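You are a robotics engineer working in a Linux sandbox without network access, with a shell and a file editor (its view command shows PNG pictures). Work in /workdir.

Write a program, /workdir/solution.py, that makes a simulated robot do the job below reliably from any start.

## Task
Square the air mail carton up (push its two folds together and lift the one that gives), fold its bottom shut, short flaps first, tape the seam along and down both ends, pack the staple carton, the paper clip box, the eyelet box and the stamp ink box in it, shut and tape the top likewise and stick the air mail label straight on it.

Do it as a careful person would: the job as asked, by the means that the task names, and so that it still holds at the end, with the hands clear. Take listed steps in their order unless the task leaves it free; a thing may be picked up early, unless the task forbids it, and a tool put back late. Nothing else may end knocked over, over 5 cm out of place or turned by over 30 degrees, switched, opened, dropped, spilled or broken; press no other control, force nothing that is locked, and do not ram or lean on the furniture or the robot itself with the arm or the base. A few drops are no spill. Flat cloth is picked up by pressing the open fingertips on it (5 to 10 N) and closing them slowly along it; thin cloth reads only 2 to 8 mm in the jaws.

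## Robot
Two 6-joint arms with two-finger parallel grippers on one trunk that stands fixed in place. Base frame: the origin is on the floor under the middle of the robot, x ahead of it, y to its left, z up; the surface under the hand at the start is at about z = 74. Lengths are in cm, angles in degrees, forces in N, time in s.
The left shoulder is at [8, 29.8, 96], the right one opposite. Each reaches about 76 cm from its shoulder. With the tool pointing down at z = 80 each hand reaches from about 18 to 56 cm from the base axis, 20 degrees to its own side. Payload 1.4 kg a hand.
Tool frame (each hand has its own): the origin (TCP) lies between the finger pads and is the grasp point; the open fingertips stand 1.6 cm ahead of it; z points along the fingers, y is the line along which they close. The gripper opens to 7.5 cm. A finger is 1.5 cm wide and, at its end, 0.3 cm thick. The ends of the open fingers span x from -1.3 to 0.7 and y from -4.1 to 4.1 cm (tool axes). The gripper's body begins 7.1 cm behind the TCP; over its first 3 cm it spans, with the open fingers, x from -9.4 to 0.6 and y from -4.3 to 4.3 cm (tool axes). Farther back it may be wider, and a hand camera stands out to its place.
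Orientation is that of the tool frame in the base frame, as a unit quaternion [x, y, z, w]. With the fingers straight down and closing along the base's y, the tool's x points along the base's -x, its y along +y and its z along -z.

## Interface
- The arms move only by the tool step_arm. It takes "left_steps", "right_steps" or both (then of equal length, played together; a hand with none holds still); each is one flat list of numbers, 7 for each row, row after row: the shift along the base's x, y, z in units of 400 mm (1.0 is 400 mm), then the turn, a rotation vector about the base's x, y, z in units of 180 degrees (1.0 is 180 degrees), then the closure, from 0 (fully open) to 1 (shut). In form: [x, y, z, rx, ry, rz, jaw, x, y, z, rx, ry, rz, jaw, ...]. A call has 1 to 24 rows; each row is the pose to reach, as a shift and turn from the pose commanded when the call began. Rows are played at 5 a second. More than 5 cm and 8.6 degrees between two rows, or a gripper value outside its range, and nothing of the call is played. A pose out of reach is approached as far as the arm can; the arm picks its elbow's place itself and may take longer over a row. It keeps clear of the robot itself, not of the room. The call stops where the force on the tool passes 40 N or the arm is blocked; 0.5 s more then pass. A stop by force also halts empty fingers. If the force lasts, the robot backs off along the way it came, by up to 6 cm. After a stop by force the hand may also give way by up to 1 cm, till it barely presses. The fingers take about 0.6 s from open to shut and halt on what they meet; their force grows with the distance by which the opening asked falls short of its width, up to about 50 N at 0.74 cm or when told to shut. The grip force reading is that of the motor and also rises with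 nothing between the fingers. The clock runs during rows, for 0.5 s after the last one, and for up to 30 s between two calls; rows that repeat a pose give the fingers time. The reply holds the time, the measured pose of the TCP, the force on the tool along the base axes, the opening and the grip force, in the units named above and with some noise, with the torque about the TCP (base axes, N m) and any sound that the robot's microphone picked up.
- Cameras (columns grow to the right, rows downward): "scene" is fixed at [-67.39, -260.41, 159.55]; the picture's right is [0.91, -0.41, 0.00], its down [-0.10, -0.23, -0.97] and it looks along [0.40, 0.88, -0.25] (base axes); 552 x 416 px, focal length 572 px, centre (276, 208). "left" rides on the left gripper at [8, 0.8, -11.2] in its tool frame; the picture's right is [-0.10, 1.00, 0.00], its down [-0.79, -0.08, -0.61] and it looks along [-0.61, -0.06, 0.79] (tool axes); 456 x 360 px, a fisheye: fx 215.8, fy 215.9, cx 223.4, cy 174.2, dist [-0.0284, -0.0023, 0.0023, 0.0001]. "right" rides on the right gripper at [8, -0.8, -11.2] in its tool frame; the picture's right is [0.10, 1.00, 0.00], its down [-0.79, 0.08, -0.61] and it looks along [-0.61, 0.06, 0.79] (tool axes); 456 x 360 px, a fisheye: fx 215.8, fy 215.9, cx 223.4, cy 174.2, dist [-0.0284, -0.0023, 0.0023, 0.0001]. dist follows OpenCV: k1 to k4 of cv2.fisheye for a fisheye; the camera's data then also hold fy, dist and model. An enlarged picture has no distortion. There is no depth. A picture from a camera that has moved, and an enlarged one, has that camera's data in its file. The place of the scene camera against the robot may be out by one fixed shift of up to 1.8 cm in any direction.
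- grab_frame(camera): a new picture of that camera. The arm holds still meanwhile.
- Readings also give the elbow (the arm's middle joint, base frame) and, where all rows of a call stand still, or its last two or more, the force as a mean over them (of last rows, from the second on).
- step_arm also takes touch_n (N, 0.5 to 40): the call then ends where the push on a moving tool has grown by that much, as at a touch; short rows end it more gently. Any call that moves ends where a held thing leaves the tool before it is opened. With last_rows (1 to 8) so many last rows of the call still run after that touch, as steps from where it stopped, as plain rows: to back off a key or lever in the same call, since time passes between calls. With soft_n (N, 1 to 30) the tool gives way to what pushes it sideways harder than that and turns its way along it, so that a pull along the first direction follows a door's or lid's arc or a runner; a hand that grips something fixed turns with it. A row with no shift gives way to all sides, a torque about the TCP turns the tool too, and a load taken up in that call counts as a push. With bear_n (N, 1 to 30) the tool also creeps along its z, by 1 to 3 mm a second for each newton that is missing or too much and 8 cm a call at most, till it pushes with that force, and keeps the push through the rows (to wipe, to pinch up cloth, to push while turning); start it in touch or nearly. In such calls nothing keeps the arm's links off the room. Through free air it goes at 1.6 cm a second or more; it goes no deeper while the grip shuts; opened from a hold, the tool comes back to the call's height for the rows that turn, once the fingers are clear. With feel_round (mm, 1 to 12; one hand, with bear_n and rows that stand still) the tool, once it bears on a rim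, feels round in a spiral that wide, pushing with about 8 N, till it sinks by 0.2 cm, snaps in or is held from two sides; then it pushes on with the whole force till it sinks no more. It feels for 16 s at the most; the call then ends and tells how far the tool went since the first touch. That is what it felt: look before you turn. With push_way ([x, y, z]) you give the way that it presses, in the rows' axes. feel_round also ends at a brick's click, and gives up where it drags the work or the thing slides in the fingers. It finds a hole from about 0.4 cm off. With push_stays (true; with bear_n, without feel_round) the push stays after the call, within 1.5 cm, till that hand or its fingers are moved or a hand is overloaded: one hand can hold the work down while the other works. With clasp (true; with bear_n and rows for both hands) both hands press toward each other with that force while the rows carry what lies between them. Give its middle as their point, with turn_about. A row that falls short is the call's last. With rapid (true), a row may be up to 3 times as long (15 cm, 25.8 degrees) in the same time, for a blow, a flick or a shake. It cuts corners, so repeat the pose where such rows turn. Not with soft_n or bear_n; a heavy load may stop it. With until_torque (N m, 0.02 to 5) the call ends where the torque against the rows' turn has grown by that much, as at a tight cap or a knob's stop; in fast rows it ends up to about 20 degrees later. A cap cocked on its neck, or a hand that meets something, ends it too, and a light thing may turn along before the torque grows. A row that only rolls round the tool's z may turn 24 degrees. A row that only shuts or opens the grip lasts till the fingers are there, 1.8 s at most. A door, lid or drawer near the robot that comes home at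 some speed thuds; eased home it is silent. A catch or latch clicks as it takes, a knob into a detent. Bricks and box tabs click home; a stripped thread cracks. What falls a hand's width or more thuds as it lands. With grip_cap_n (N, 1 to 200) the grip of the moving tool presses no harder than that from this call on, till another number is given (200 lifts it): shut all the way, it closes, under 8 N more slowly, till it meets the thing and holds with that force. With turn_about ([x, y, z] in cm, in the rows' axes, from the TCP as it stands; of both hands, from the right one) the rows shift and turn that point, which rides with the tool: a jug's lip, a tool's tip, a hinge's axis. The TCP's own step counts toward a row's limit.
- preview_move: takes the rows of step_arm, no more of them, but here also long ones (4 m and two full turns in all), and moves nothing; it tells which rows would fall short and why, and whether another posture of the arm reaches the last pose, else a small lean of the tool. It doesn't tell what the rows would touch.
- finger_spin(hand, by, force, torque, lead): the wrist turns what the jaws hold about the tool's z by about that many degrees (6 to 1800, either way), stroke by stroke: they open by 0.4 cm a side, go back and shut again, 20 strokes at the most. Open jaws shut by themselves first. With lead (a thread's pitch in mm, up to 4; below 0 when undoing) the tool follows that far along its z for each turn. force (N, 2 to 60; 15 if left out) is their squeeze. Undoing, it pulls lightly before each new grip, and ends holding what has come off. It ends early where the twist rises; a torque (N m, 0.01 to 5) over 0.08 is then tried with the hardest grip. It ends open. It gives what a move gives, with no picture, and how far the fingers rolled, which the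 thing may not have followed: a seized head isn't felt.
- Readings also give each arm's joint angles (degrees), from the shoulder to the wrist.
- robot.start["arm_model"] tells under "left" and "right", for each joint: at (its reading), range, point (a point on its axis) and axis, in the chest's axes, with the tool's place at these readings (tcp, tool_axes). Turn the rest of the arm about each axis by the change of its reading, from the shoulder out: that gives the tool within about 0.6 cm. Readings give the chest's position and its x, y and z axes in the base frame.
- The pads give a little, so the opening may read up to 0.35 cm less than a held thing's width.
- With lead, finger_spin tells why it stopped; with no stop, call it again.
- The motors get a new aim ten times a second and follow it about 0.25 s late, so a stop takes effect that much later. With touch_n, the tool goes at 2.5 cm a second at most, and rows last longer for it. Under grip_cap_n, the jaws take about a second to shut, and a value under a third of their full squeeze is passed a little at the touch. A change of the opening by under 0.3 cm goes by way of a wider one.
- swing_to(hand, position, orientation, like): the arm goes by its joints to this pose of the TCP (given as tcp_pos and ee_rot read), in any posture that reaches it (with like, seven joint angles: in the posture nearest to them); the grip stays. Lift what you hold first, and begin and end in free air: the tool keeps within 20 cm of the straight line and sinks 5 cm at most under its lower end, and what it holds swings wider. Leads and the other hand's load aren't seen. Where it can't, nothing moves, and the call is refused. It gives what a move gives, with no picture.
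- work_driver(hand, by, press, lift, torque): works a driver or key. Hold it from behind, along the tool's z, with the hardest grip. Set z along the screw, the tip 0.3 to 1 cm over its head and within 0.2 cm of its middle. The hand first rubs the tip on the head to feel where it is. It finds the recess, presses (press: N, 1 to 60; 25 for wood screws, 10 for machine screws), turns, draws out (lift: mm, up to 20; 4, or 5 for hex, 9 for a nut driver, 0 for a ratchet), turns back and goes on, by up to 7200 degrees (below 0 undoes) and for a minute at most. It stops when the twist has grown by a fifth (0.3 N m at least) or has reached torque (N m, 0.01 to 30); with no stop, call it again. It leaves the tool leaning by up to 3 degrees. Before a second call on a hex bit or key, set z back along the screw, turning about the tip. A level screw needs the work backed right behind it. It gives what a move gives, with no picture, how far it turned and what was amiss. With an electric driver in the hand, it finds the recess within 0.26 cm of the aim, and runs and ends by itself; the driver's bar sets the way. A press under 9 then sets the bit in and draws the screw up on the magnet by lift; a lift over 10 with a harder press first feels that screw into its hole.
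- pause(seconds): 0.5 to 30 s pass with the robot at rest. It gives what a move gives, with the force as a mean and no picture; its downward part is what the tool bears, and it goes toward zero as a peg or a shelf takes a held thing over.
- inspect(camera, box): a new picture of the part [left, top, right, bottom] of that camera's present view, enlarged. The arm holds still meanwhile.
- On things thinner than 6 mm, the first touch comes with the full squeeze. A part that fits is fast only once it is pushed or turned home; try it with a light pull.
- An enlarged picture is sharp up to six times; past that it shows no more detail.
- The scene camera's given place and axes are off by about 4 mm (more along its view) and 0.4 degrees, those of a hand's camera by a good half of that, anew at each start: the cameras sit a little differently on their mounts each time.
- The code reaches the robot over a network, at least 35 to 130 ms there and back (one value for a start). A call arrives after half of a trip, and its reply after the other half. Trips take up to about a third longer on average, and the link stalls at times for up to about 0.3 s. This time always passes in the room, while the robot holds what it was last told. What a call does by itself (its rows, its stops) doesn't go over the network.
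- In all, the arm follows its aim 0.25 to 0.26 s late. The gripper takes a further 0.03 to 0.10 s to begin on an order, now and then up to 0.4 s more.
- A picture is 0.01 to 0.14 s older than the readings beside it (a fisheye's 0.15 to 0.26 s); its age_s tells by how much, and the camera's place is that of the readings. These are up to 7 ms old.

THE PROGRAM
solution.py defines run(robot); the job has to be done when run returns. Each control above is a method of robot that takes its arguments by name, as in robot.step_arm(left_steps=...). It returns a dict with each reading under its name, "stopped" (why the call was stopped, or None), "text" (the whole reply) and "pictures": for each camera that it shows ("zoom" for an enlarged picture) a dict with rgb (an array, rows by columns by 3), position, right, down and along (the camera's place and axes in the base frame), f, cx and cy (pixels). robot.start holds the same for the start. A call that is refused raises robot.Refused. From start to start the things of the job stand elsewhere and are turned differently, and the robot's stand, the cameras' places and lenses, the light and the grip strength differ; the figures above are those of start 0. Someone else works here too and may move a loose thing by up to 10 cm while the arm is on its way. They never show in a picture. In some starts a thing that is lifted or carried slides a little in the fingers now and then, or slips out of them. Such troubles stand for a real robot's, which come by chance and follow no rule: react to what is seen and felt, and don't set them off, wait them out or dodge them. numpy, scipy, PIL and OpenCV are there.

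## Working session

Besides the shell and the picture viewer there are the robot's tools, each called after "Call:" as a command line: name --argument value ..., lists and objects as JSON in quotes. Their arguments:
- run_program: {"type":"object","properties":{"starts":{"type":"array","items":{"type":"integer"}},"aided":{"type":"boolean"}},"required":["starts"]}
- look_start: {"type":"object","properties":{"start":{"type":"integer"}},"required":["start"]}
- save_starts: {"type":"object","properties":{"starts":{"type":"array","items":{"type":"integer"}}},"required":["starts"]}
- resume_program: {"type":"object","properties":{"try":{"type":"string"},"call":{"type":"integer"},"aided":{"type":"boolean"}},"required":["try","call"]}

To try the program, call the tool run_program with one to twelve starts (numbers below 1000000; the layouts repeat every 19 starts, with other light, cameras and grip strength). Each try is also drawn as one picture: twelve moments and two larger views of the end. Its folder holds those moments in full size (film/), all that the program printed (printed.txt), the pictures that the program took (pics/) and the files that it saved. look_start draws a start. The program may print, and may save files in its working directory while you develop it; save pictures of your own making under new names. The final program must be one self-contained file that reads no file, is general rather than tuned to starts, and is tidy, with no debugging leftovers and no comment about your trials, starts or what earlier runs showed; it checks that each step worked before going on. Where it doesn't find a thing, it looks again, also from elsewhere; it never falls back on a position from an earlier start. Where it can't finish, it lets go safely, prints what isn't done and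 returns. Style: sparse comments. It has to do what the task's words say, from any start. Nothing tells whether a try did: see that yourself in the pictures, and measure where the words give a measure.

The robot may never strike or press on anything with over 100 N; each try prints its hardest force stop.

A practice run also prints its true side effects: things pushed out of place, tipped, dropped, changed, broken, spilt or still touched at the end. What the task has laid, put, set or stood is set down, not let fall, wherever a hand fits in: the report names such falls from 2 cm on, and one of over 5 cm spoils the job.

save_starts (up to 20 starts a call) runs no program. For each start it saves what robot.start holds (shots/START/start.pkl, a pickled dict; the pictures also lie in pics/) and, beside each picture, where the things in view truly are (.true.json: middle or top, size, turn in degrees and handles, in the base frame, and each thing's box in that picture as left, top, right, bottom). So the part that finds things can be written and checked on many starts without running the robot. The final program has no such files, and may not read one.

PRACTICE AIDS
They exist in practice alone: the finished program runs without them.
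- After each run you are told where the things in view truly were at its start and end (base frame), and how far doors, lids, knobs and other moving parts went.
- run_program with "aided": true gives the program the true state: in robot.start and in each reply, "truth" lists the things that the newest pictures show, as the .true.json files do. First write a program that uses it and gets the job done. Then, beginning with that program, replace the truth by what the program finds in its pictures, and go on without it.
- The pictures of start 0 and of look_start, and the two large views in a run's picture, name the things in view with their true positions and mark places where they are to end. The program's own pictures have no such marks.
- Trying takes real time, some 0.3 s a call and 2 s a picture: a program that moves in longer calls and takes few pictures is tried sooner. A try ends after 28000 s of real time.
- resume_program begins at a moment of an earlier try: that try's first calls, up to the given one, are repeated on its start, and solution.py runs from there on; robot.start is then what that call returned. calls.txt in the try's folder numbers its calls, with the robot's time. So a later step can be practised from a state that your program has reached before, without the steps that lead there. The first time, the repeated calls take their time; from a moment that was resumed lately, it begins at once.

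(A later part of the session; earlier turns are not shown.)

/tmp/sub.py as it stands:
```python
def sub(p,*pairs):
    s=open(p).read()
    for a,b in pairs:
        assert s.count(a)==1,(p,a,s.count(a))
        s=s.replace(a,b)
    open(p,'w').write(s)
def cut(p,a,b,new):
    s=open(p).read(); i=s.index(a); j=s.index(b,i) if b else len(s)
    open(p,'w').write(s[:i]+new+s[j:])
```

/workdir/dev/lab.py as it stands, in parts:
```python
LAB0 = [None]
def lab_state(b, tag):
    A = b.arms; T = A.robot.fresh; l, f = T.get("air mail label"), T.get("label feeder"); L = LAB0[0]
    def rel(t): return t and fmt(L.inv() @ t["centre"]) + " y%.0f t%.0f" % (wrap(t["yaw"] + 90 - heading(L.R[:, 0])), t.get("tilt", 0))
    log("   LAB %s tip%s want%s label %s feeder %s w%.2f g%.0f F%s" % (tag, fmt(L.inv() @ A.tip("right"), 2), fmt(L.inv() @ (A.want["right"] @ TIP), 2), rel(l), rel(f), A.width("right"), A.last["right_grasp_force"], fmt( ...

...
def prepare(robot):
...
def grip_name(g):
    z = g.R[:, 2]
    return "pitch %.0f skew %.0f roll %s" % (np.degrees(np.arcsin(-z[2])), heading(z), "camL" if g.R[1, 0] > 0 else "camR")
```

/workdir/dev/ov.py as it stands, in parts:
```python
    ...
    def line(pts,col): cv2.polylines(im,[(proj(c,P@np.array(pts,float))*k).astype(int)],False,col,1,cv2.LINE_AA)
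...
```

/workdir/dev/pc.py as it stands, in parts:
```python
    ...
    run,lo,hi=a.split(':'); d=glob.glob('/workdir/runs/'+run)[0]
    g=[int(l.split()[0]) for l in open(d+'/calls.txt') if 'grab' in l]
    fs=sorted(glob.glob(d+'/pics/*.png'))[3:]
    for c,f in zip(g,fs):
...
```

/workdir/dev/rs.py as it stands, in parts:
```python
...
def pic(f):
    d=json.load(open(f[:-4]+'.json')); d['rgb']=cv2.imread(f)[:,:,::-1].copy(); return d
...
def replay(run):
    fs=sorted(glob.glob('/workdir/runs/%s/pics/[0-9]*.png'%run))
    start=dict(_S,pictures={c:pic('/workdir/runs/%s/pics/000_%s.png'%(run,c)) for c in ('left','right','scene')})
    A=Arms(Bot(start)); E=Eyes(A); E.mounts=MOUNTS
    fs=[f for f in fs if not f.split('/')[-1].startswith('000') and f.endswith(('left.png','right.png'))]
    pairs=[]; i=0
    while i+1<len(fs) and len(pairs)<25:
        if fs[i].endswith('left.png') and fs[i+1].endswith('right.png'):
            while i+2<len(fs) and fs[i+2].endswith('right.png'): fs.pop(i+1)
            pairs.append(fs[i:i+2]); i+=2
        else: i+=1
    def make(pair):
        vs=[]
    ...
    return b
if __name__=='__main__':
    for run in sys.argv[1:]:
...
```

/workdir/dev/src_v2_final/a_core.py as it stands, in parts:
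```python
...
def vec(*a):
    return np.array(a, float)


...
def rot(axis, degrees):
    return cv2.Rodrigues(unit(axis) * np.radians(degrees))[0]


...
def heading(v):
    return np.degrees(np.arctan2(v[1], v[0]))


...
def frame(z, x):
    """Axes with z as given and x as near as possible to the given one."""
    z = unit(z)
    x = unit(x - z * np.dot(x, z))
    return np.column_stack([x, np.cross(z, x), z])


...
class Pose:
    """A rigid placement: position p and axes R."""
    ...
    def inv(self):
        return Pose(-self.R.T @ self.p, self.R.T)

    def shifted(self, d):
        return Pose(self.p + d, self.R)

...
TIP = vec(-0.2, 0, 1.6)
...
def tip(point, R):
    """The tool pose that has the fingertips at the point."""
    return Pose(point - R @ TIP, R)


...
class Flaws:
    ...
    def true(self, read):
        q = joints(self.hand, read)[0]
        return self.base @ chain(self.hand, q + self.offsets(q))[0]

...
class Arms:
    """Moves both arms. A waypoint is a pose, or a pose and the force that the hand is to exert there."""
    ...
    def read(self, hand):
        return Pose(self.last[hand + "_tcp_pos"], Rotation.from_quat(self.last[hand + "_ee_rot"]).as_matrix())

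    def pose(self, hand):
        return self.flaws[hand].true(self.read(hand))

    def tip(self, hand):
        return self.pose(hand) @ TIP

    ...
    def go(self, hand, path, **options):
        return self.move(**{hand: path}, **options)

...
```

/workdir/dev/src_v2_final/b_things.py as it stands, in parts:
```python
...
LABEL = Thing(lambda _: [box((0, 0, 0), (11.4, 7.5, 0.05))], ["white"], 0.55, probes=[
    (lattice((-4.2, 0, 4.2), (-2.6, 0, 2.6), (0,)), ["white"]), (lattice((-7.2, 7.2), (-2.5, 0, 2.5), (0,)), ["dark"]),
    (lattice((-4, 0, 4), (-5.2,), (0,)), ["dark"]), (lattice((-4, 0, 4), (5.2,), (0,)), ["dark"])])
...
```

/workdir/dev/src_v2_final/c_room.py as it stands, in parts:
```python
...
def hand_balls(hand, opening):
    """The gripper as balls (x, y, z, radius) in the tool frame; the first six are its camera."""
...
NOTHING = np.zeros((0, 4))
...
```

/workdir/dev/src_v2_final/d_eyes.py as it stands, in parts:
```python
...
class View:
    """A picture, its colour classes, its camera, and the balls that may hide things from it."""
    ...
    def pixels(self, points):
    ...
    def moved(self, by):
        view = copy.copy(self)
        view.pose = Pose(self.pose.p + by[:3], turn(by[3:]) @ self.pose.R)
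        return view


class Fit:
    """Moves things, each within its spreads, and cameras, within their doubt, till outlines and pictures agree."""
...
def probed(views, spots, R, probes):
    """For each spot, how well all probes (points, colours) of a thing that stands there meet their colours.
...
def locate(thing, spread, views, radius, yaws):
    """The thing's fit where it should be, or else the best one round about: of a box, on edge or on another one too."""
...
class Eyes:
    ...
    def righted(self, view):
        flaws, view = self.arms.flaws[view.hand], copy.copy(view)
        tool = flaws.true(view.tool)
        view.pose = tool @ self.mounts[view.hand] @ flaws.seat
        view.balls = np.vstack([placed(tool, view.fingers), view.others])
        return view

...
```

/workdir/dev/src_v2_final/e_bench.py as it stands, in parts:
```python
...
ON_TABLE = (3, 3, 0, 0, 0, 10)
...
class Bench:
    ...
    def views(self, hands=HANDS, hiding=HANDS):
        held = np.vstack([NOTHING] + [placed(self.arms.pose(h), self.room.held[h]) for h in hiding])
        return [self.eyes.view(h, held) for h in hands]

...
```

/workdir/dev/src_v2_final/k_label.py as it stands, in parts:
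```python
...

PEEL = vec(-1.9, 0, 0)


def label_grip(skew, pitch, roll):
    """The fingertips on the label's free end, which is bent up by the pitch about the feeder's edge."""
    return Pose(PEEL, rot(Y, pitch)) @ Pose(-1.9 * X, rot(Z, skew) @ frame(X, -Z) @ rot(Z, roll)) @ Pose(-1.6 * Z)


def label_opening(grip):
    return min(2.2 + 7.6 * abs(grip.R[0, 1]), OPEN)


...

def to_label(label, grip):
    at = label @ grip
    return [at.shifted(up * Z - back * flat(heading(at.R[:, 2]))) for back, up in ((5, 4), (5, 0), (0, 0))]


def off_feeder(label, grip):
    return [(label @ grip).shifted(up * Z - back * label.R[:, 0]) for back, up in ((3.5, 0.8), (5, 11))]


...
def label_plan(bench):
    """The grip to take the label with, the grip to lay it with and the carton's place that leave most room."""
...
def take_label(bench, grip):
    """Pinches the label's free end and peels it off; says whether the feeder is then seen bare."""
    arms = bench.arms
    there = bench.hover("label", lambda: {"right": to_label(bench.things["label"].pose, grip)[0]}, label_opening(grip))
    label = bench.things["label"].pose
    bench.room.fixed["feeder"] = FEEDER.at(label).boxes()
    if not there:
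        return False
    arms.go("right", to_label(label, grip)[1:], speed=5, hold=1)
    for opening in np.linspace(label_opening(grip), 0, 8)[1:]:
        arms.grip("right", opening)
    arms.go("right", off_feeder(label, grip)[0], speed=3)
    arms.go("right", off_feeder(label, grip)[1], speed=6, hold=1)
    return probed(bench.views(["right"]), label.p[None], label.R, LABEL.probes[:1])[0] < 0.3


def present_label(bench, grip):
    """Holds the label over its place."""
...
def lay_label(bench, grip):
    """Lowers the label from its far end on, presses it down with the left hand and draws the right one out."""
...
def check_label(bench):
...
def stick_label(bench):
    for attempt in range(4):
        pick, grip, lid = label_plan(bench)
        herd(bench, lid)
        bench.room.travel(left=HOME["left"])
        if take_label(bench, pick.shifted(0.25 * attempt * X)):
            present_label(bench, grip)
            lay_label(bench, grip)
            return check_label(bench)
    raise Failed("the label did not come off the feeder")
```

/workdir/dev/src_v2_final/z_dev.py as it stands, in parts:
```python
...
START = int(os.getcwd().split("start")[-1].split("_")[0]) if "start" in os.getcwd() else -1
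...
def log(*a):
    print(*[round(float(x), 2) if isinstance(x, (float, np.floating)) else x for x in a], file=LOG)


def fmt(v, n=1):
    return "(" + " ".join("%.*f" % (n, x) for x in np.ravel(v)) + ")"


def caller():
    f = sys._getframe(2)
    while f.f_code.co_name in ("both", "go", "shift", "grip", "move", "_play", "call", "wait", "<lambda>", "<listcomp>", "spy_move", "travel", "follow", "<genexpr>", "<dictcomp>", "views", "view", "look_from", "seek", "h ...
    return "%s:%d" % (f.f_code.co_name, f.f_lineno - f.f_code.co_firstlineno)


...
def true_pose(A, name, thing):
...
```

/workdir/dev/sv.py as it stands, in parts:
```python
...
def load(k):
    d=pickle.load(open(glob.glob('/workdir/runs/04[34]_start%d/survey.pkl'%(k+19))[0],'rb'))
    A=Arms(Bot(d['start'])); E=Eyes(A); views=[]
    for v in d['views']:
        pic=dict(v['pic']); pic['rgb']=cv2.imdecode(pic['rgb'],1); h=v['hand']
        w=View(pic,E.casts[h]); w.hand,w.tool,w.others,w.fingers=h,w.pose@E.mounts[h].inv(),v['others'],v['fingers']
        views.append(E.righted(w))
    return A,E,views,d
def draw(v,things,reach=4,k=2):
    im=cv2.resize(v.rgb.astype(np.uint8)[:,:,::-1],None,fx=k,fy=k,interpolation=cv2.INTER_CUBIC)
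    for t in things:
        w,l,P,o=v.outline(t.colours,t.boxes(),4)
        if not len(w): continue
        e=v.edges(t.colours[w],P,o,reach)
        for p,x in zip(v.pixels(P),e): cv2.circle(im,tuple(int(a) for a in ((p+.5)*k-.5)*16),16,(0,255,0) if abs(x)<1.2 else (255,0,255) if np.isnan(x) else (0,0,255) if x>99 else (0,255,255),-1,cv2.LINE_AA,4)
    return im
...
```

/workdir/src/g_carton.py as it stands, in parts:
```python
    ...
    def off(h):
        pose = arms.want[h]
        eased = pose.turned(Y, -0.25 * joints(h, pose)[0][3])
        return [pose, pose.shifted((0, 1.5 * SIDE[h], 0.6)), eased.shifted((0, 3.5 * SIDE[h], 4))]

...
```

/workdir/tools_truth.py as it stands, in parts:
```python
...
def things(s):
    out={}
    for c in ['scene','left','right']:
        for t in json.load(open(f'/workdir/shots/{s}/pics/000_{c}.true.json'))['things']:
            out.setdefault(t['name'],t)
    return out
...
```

View /workdir/pics/m.png

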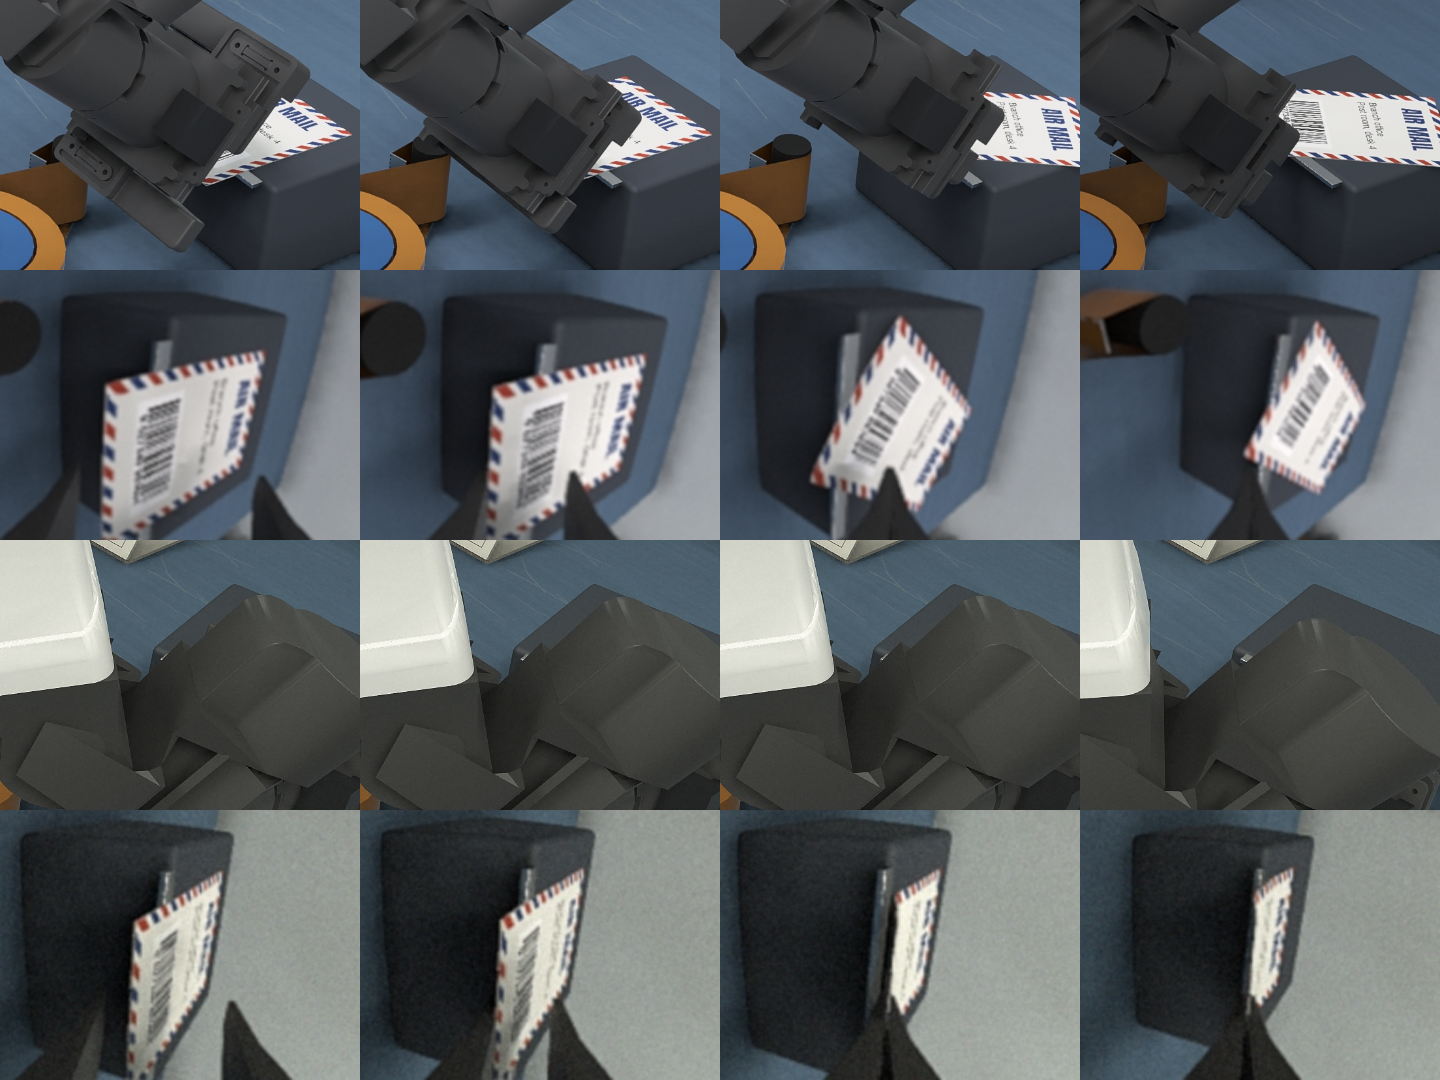

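```bash
cd /workdir; cat dev/sv.py | head -30; cat > dev/lv.py <<'E'
exec(open('/workdir/dev/rs.py').read().split("if __name__")[0])
def callpic(run,call):
    d='/workdir/runs/'+run
    g=[int(l.split()[0]) for l in open(d+'/calls.txt') if 'grab' in l]
    return sorted(glob.glob(d+'/pics/*.png'))[3:][g.index(call)]
def view_of(b,f,width):
    h='right' if f.endswith('right.png') else 'left'
    v=View(pic(f),b.eyes.casts[h]); v.hand,v.tool=h,v.pose@b.eyes.mounts[h].inv()
    v.others=NOTHING; v.fingers=hand_balls(h,width)[6:]+(0,0,0,.6)
    return b.eyes.righted(v)
E
cat > /tmp/t.py <<'E'
exec(open('/workdir/dev/lv.py').read())
b=replay('066_start222'); f=b.FS[-1]; lab=f.things[2]
T=Pose((56.9,-44.9,81.5),rot(Z,16))
print('flaws',b.arms.flaws['right'].values.round(1)); print('survey',T.inv()@lab.pose.p)
ims=[]
for c,w in ((462,4.8),(474,0),(481,4.8),(487,4.8),(498,0)):
    v=view_of(b,callpic('066_start222',c),w)
    fit=locate(lab,ON_TABLE,[v],13,range(-45,46,15)); fr=Fit([fit.thing],[(3,3,3,0,0,10)],[v])
    tool=b.arms.flaws['right'].true(v.tool)
    print(c,'tip',(T.inv()@(tool@TIP)).round(2),'pitch',np.degrees(np.arcsin(-tool.R[2,2])).round(0),'fit',(T.inv()@fit.thing.pose.p).round(2),round(heading(fit.thing.pose.R[:,0])-16),round(fit.share,2),fit.count,'free z',(T.inv()@fr.thing.pose.p).round(2),round(fr.share,2),fr.count, 'tw',fit.twists.round(2))
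    ims.append(draw(v,[fit.thing],k=3)[60:560,330:860])
cv2.imwrite('/workdir/pics/m.png',np.vstack([np.hstack(ims[:3]),np.hstack(ims[3:]+[cv2.resize(cv2.imread(sorted(glob.glob('/workdir/runs/067_start222/v_*label.jpg'))[0]),None,fx=2,fy=2)[60:560,330:860]])]))
E
python3 /tmp/t.py
```

```text
import sys,glob,pickle,time
for f in sorted(glob.glob('/workdir/src/[a-y]*.py')): exec(compile(open(f).read(),f,'exec'))
np.set_printoptions(precision=2,suppress=True,linewidth=220)
def true_things(T):
    out={}
    t=T['inside']; y=t['yaw']
    R=np.column_stack([flat(y+180),Z,flat(y+90)])
    out['carton']=CARTON.at(Pose(vec(*t['top'][:2],74.38+7)+4.5*flat(y+90),R),[T['left wall']['now']]+[0]*8)
    t=T['blue tape gun']; R=rot(Z,t['yaw']); out['gun']=GUN.at(Pose(vec(*t['centre'])+R@vec(14.25,-5.3,0),R))
    t=T['air mail label']; out['label']=LABEL.at(Pose(t['centre'],rot(Z,t['yaw']+90)))
    for n in BOXES:
        if n in T: t=T[n]; out[n]=small_box(n).at(Pose((*t['centre'][:2],74),rot(Z,t['yaw'])))
    return out
class Bot:
    def __init__(s,start): s.start=start
def load(k):
    d=pickle.load(open(glob.glob('/workdir/runs/04[34]_start%d/survey.pkl'%(k+19))[0],'rb'))
    A=Arms(Bot(d['start'])); E=Eyes(A); views=[]
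    for v in d['views']:
        pic=dict(v['pic']); pic['rgb']=cv2.imdecode(pic['rgb'],1); h=v['hand']
        w=View(pic,E.casts[h]); w.hand,w.tool,w.others,w.fingers=h,w.pose@E.mounts[h].inv(),v['others'],v['fingers']
        views.append(E.righted(w))
    return A,E,views,d
def draw(v,things,reach=4,k=2):
    im=cv2.resize(v.rgb.astype(np.uint8)[:,:,::-1],None,fx=k,fy=k,interpolation=cv2.INTER_CUBIC)
    for t in things:
        w,l,P,o=v.outline(t.colours,t.boxes(),4)
        if not len(w): continue
        e=v.edges(t.colours[w],P,o,reach)
        for p,x in zip(v.pixels(P),e): cv2.circle(im,tuple(int(a) for a in ((p+.5)*k-.5)*16),16,(0,255,0) if abs(x)<1.2 else (255,0,255) if np.isnan(x) else (0,0,255) if x>99 else (0,255,255),-1,cv2.LINE_AA,4)
flaws [-0.5  0.3 -0.5 -0.9  2.3  0.2 -0.   0.2  0.4 -0.1 -0.4  0.2  0.1 -0.1 -0.2  0.1 -0. ]
survey [-0.14 -0.25 -0.  ]
462 tip [-8.4  -0.54  4.85] pitch 20.0 fit [ 0.14 -0.58 -0.  ] 0 0.9 36 free z [-0.07 -0.53  0.27] 0.9 36 tw [-0.    0.   -0.1   0.02  0.15  0.  ]
474 tip [-7.79 -0.92 10.18] pitch 20.0 fit [-3.9   0.11 -0.  ] -2 0.59 35 free z [-4.21  0.2   0.16] 0.6 36 tw [ 0.01  0.    0.   -0.   -0.01  0.  ]
481 tip [-8.48 -0.8   4.35] pitch 20.0 fit [-3.85  0.25 -0.  ] -3 0.81 39 free z [-3.87  0.01  0.07] 0.78 36 tw [ 0.01  0.   -0.04  0.    0.07  0.  ]
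487 tip [-12.42   0.31   4.41] pitch 20.0 fit [-3.97  0.09 -0.  ] -2 0.92 36 free z [-4.1   0.14  0.18] 0.9 37 tw [ 0.01  0.   -0.05  0.02  0.08  0.  ]
498 tip [-13.36   1.04   4.7 ] pitch 31.0 fit [ 0.99  0.4  -0.  ] 1 0.3 12 free z [1.06 0.49 0.01] 0.32 13 tw [-0.01 -0.01 -0.02  0.    0.03 -0.01]
```

View /workdir/pics/m.png

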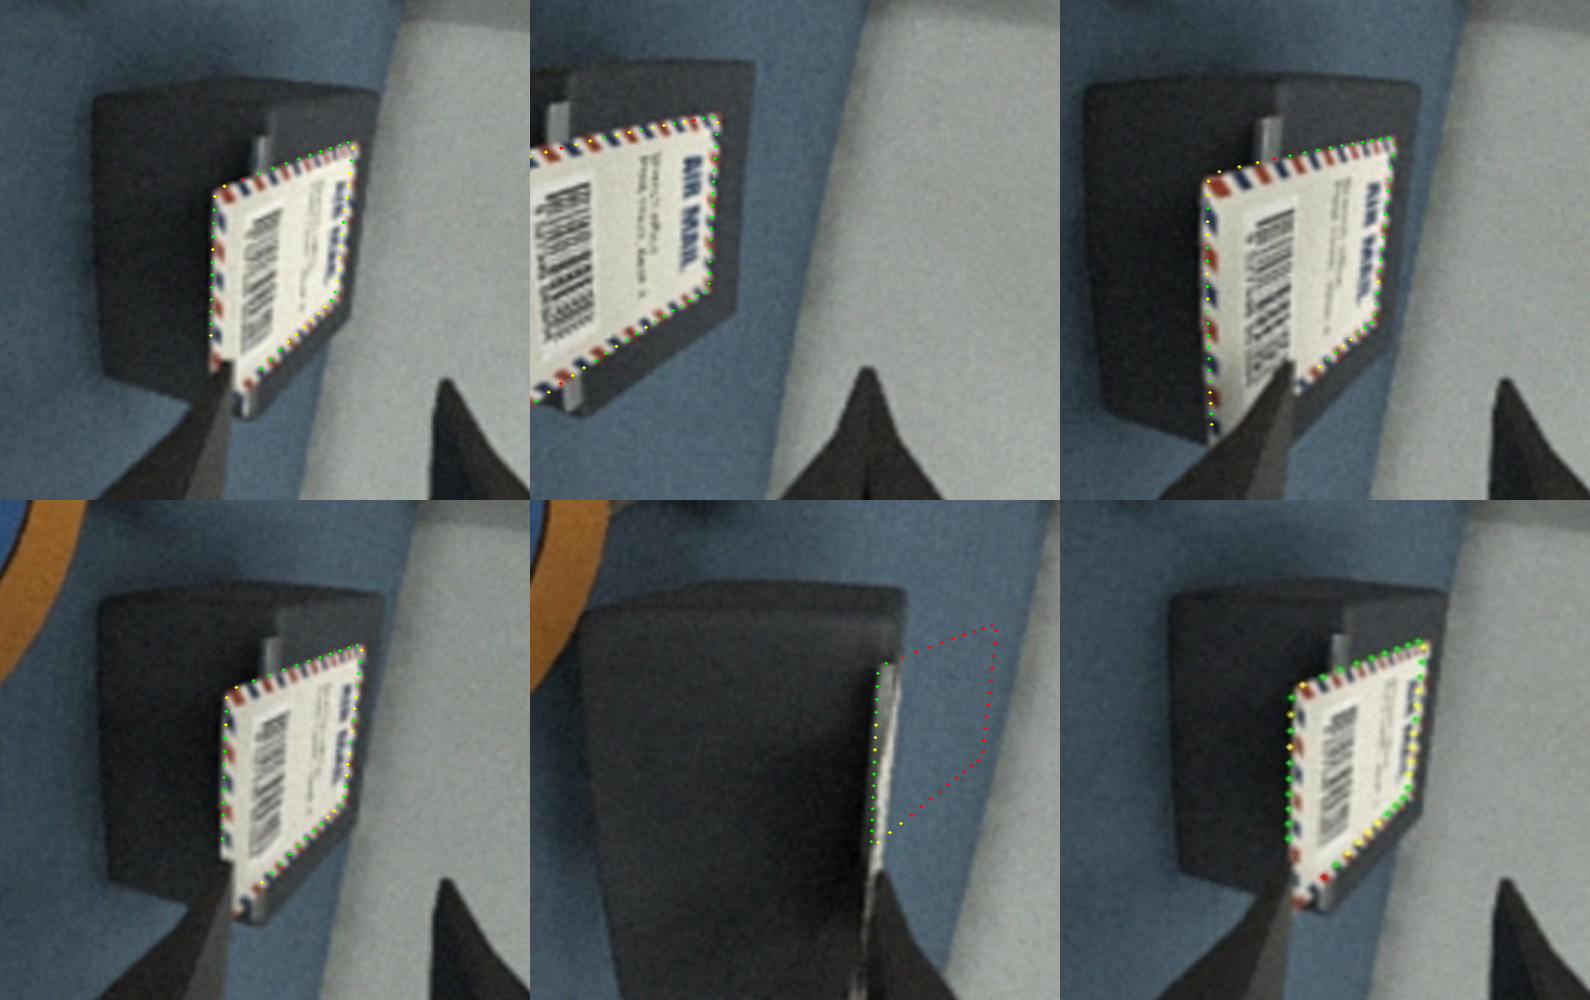

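```bash
cd /workdir && cat > /tmp/t.py <<'E'
exec(open('/workdir/dev/lv.py').read())
# top-down rectification of scene zooms/hand views in the label plane
b=replay('066_start222'); lab=b.FS[-1].things[2]
outs=[]
for c,w in ((474,0),(481,4.8)):
    v=view_of(b,callpic('066_start222',c),w); fit=locate(lab,ON_TABLE,[v],13,range(-45,46,15)); v=v.moved(fit.twists); L=fit.thing.pose
    xs,ys=np.arange(-8,10,.03),np.arange(8,-8,-.03)
    P=np.stack(list(np.meshgrid(xs,ys))+[np.zeros((len(ys),len(xs)))],-1)
    im=(v.read(v.rgb,v.pixels(L@P))*255*1.6).clip(0,255).astype(np.uint8)[:,:,::-1].copy()
    for x in range(-7,10):
        u=int((x+8)/.03); cv2.line(im,(u,0),(u,60 if x!=-3 else 110),(0,255,255),1); cv2.putText(im,str(x),(u+2,12),0,.4,(0,255,255),1)
    outs.append(im)
cv2.imwrite('/workdir/pics/m.png',np.hstack(outs))
t=json.load(open(glob.glob('/workdir/shots/4/pics/*scene*.true.json')[0]))
print([x for x in pickle.load(open(sorted(glob.glob('/workdir/runs/067_start221/v_*label.pkl'))[0],'rb'))['truth'].values() if 'label' in x['name']])
E
python3 /tmp/t.py
```

```text
[{'name': 'air mail label', 'centre': [53.5, -40.0, 81.5], 'size': [7.6, 11.4, 0.0], 'yaw': -90.0, 'tilt': 0, 'foot_top_z': [81.4, 81.6]}, {'name': 'label feeder', 'centre': [56.1, -40.0, 77.7], 'size': [12.0, 11.8, 7.5], 'yaw': -90.0, 'tilt': 0, 'foot_top_z': [74.0, 81.5]}]
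```

View /workdir/pics/m.png

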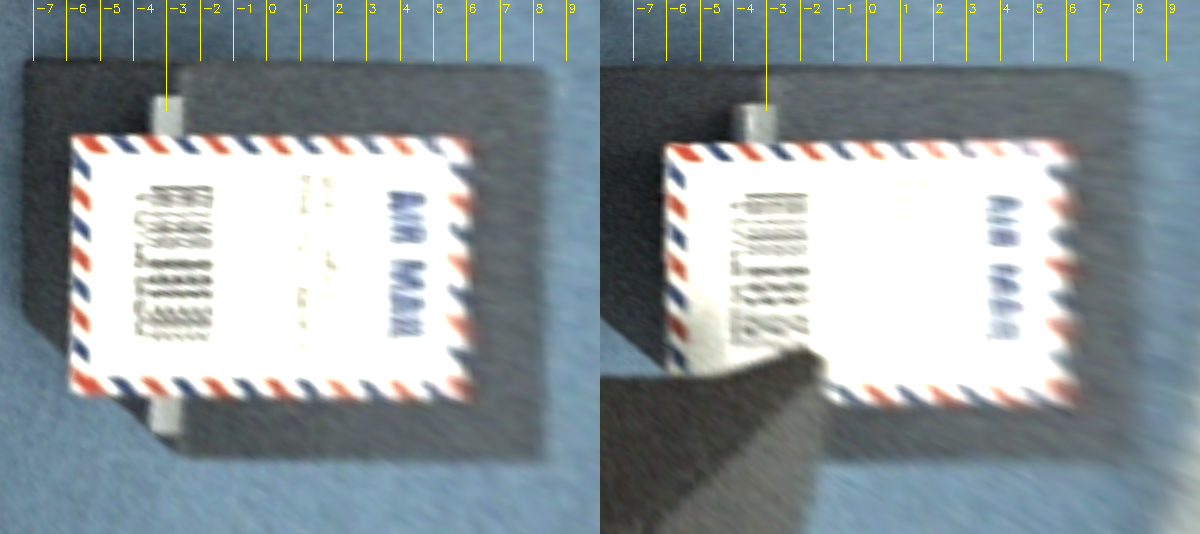

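```bash
cd /workdir && cp -r src dev/src_v3_final && python3 - <<'E'
exec(open('/tmp/sub.py').read())
sub('src/k_label.py',
('PEEL = vec(-1.9, 0, 0)\n','PEEL, FREE_END, BITE = vec(-1.9, 0, 0), 3.8, 1.35\n'),
('''    return Pose(PEEL, rot(Y, pitch)) @ Pose(-1.9 * X, rot(Z, skew) @ frame(X, -Z) @ rot(Z, roll)) @ Pose(-1.6 * Z)
''','''    fingers = Pose((BITE - FREE_END) * X, rot(Z, skew) @ frame(X, -Z) @ rot(Z, roll))
    return Pose(PEEL, rot(Y, pitch)) @ fingers @ Pose(-1.6 * Z)
'''),
('''def to_label(label, grip):
    at = label @ grip
''','''def pinching(label, grip, share):
    """While the jaws shut, the lower finger follows the arc of the label's end, for it cannot slide on the glue."""
    pitch = np.degrees(np.arcsin(abs(grip.R[0, 1])))
    lag = FREE_END * (rot(Y, pitch) - rot(Y, share * (pitch + 17) - 17)) @ X
    return label @ grip.shifted(lag + (1 - share) * label_opening(grip) / 2 * rot(Y, pitch) @ Z)


def to_label(label, grip):
    at = pinching(label, grip, 0)
'''),
('for back, up in ((3.5, 0.8), (5, 11))]','for back, up in ((1.5, 3), (5, 11))]'),
('''    """Pinches the label's free end and peels it off; says whether the feeder is then seen bare."""
''','''    """Pinches the label's free end and peels it off. Gives None once it is off, else how much deeper to grip next time."""
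'''),
('''        return False
    arms.go("right", to_label(label, grip)[1:], speed=5, hold=1)
    for opening in np.linspace(label_opening(grip), 0, 8)[1:]:
        arms.grip("right", opening)
    arms.go("right", off_feeder(label, grip)[0], speed=3)
    arms.go("right", off_feeder(label, grip)[1], speed=6, hold=1)
    return probed(bench.views(["right"]), label.p[None], label.R, LABEL.probes[:1])[0] < 0.3
''','''        return 0.0
    if arms.go("right", to_label(label, grip)[1:], speed=5, hold=2):
        arms.go("right", to_label(label, grip)[1::-1], speed=5)
        return 0.0
    aim = label.shifted(arms.want["right"] @ TIP - arms.tip("right"))
    for share in np.linspace(0, 1, 8)[1:]:
        arms.go("right", pinching(aim, grip, share), opening=(1 - share) * label_opening(grip))
    arms.grip("right", 0)
    lifted, away = off_feeder(aim, grip)
    if arms.go("right", lifted, speed=3, hold=2) or arms.tip("right")[2] < (lifted @ TIP)[2] - 1.3:
        # The hand is weighed down: it has the feeder's bar as well.
        arms.go("right", aim @ grip, speed=3, hold=1)
        for share in np.linspace(1, 0, 4)[1:]:
            arms.go("right", pinching(aim, grip, share), opening=(1 - share) * label_opening(grip))
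        arms.go("right", to_label(aim, grip)[1::-1], speed=3)
        return -0.6
    arms.go("right", away, speed=6, hold=1)
    return None if probed(bench.views(["right"]), label.p[None], label.R, LABEL.probes[:1])[0] < 0.3 else 0.3
'''),
('''    for attempt in range(4):
        pick, grip, lid = label_plan(bench)''','''    depth = 0.0
    for _ in range(5):
        pick, grip, lid = label_plan(bench)'''),
('''        if take_label(bench, pick.shifted(0.25 * attempt * X)):
            present_label(bench, grip)
            lay_label(bench, grip)
            return check_label(bench)
''','''        if (deeper := take_label(bench, pick.shifted(depth * X))) is None:
            present_label(bench, grip)
            lay_label(bench, grip)
            return check_label(bench)
        depth += deeper
'''))
E
cat > dev/r8.py <<'E'
VAR = {221: (0, 0), 222: (1.6, 0), 213: (1.8, 0), 215: (-0.7, 0), 218: (0, 0.6), 220: (0, -0.6), 212: (0.6, 0), 223: (-0.7, 0)}
def run(robot):
    try:
        b = prepare(robot); arms = b.arms
        pick, lay, lid = label_plan(b)
        log("GRIP", grip_name(pick), "opening", label_opening(pick), "variant", VAR.get(START))
        LAB0[0] = true_pose(arms, "label", b.things["label"])[0]
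        move = Arms.move
        def logged(self, *a, **k):
            why = move(self, *a, **k); lab_state(b, caller()); return why
        Arms.move = logged
        depth, up = VAR.get(START, (0, 0))
        for k in range(3):
            r = take_label(b, pick.shifted(depth * X + up * Z)); log("LAB RESULT", r, "err", fmt(LAB0[0].inv() @ b.things["label"].pose.p, 2))
            if r is None: break
            depth = up = 0
    except Exception:
        log(traceback.format_exc())
E
./mk.sh dev/lab.py dev/r8.py
```

```text
built
```

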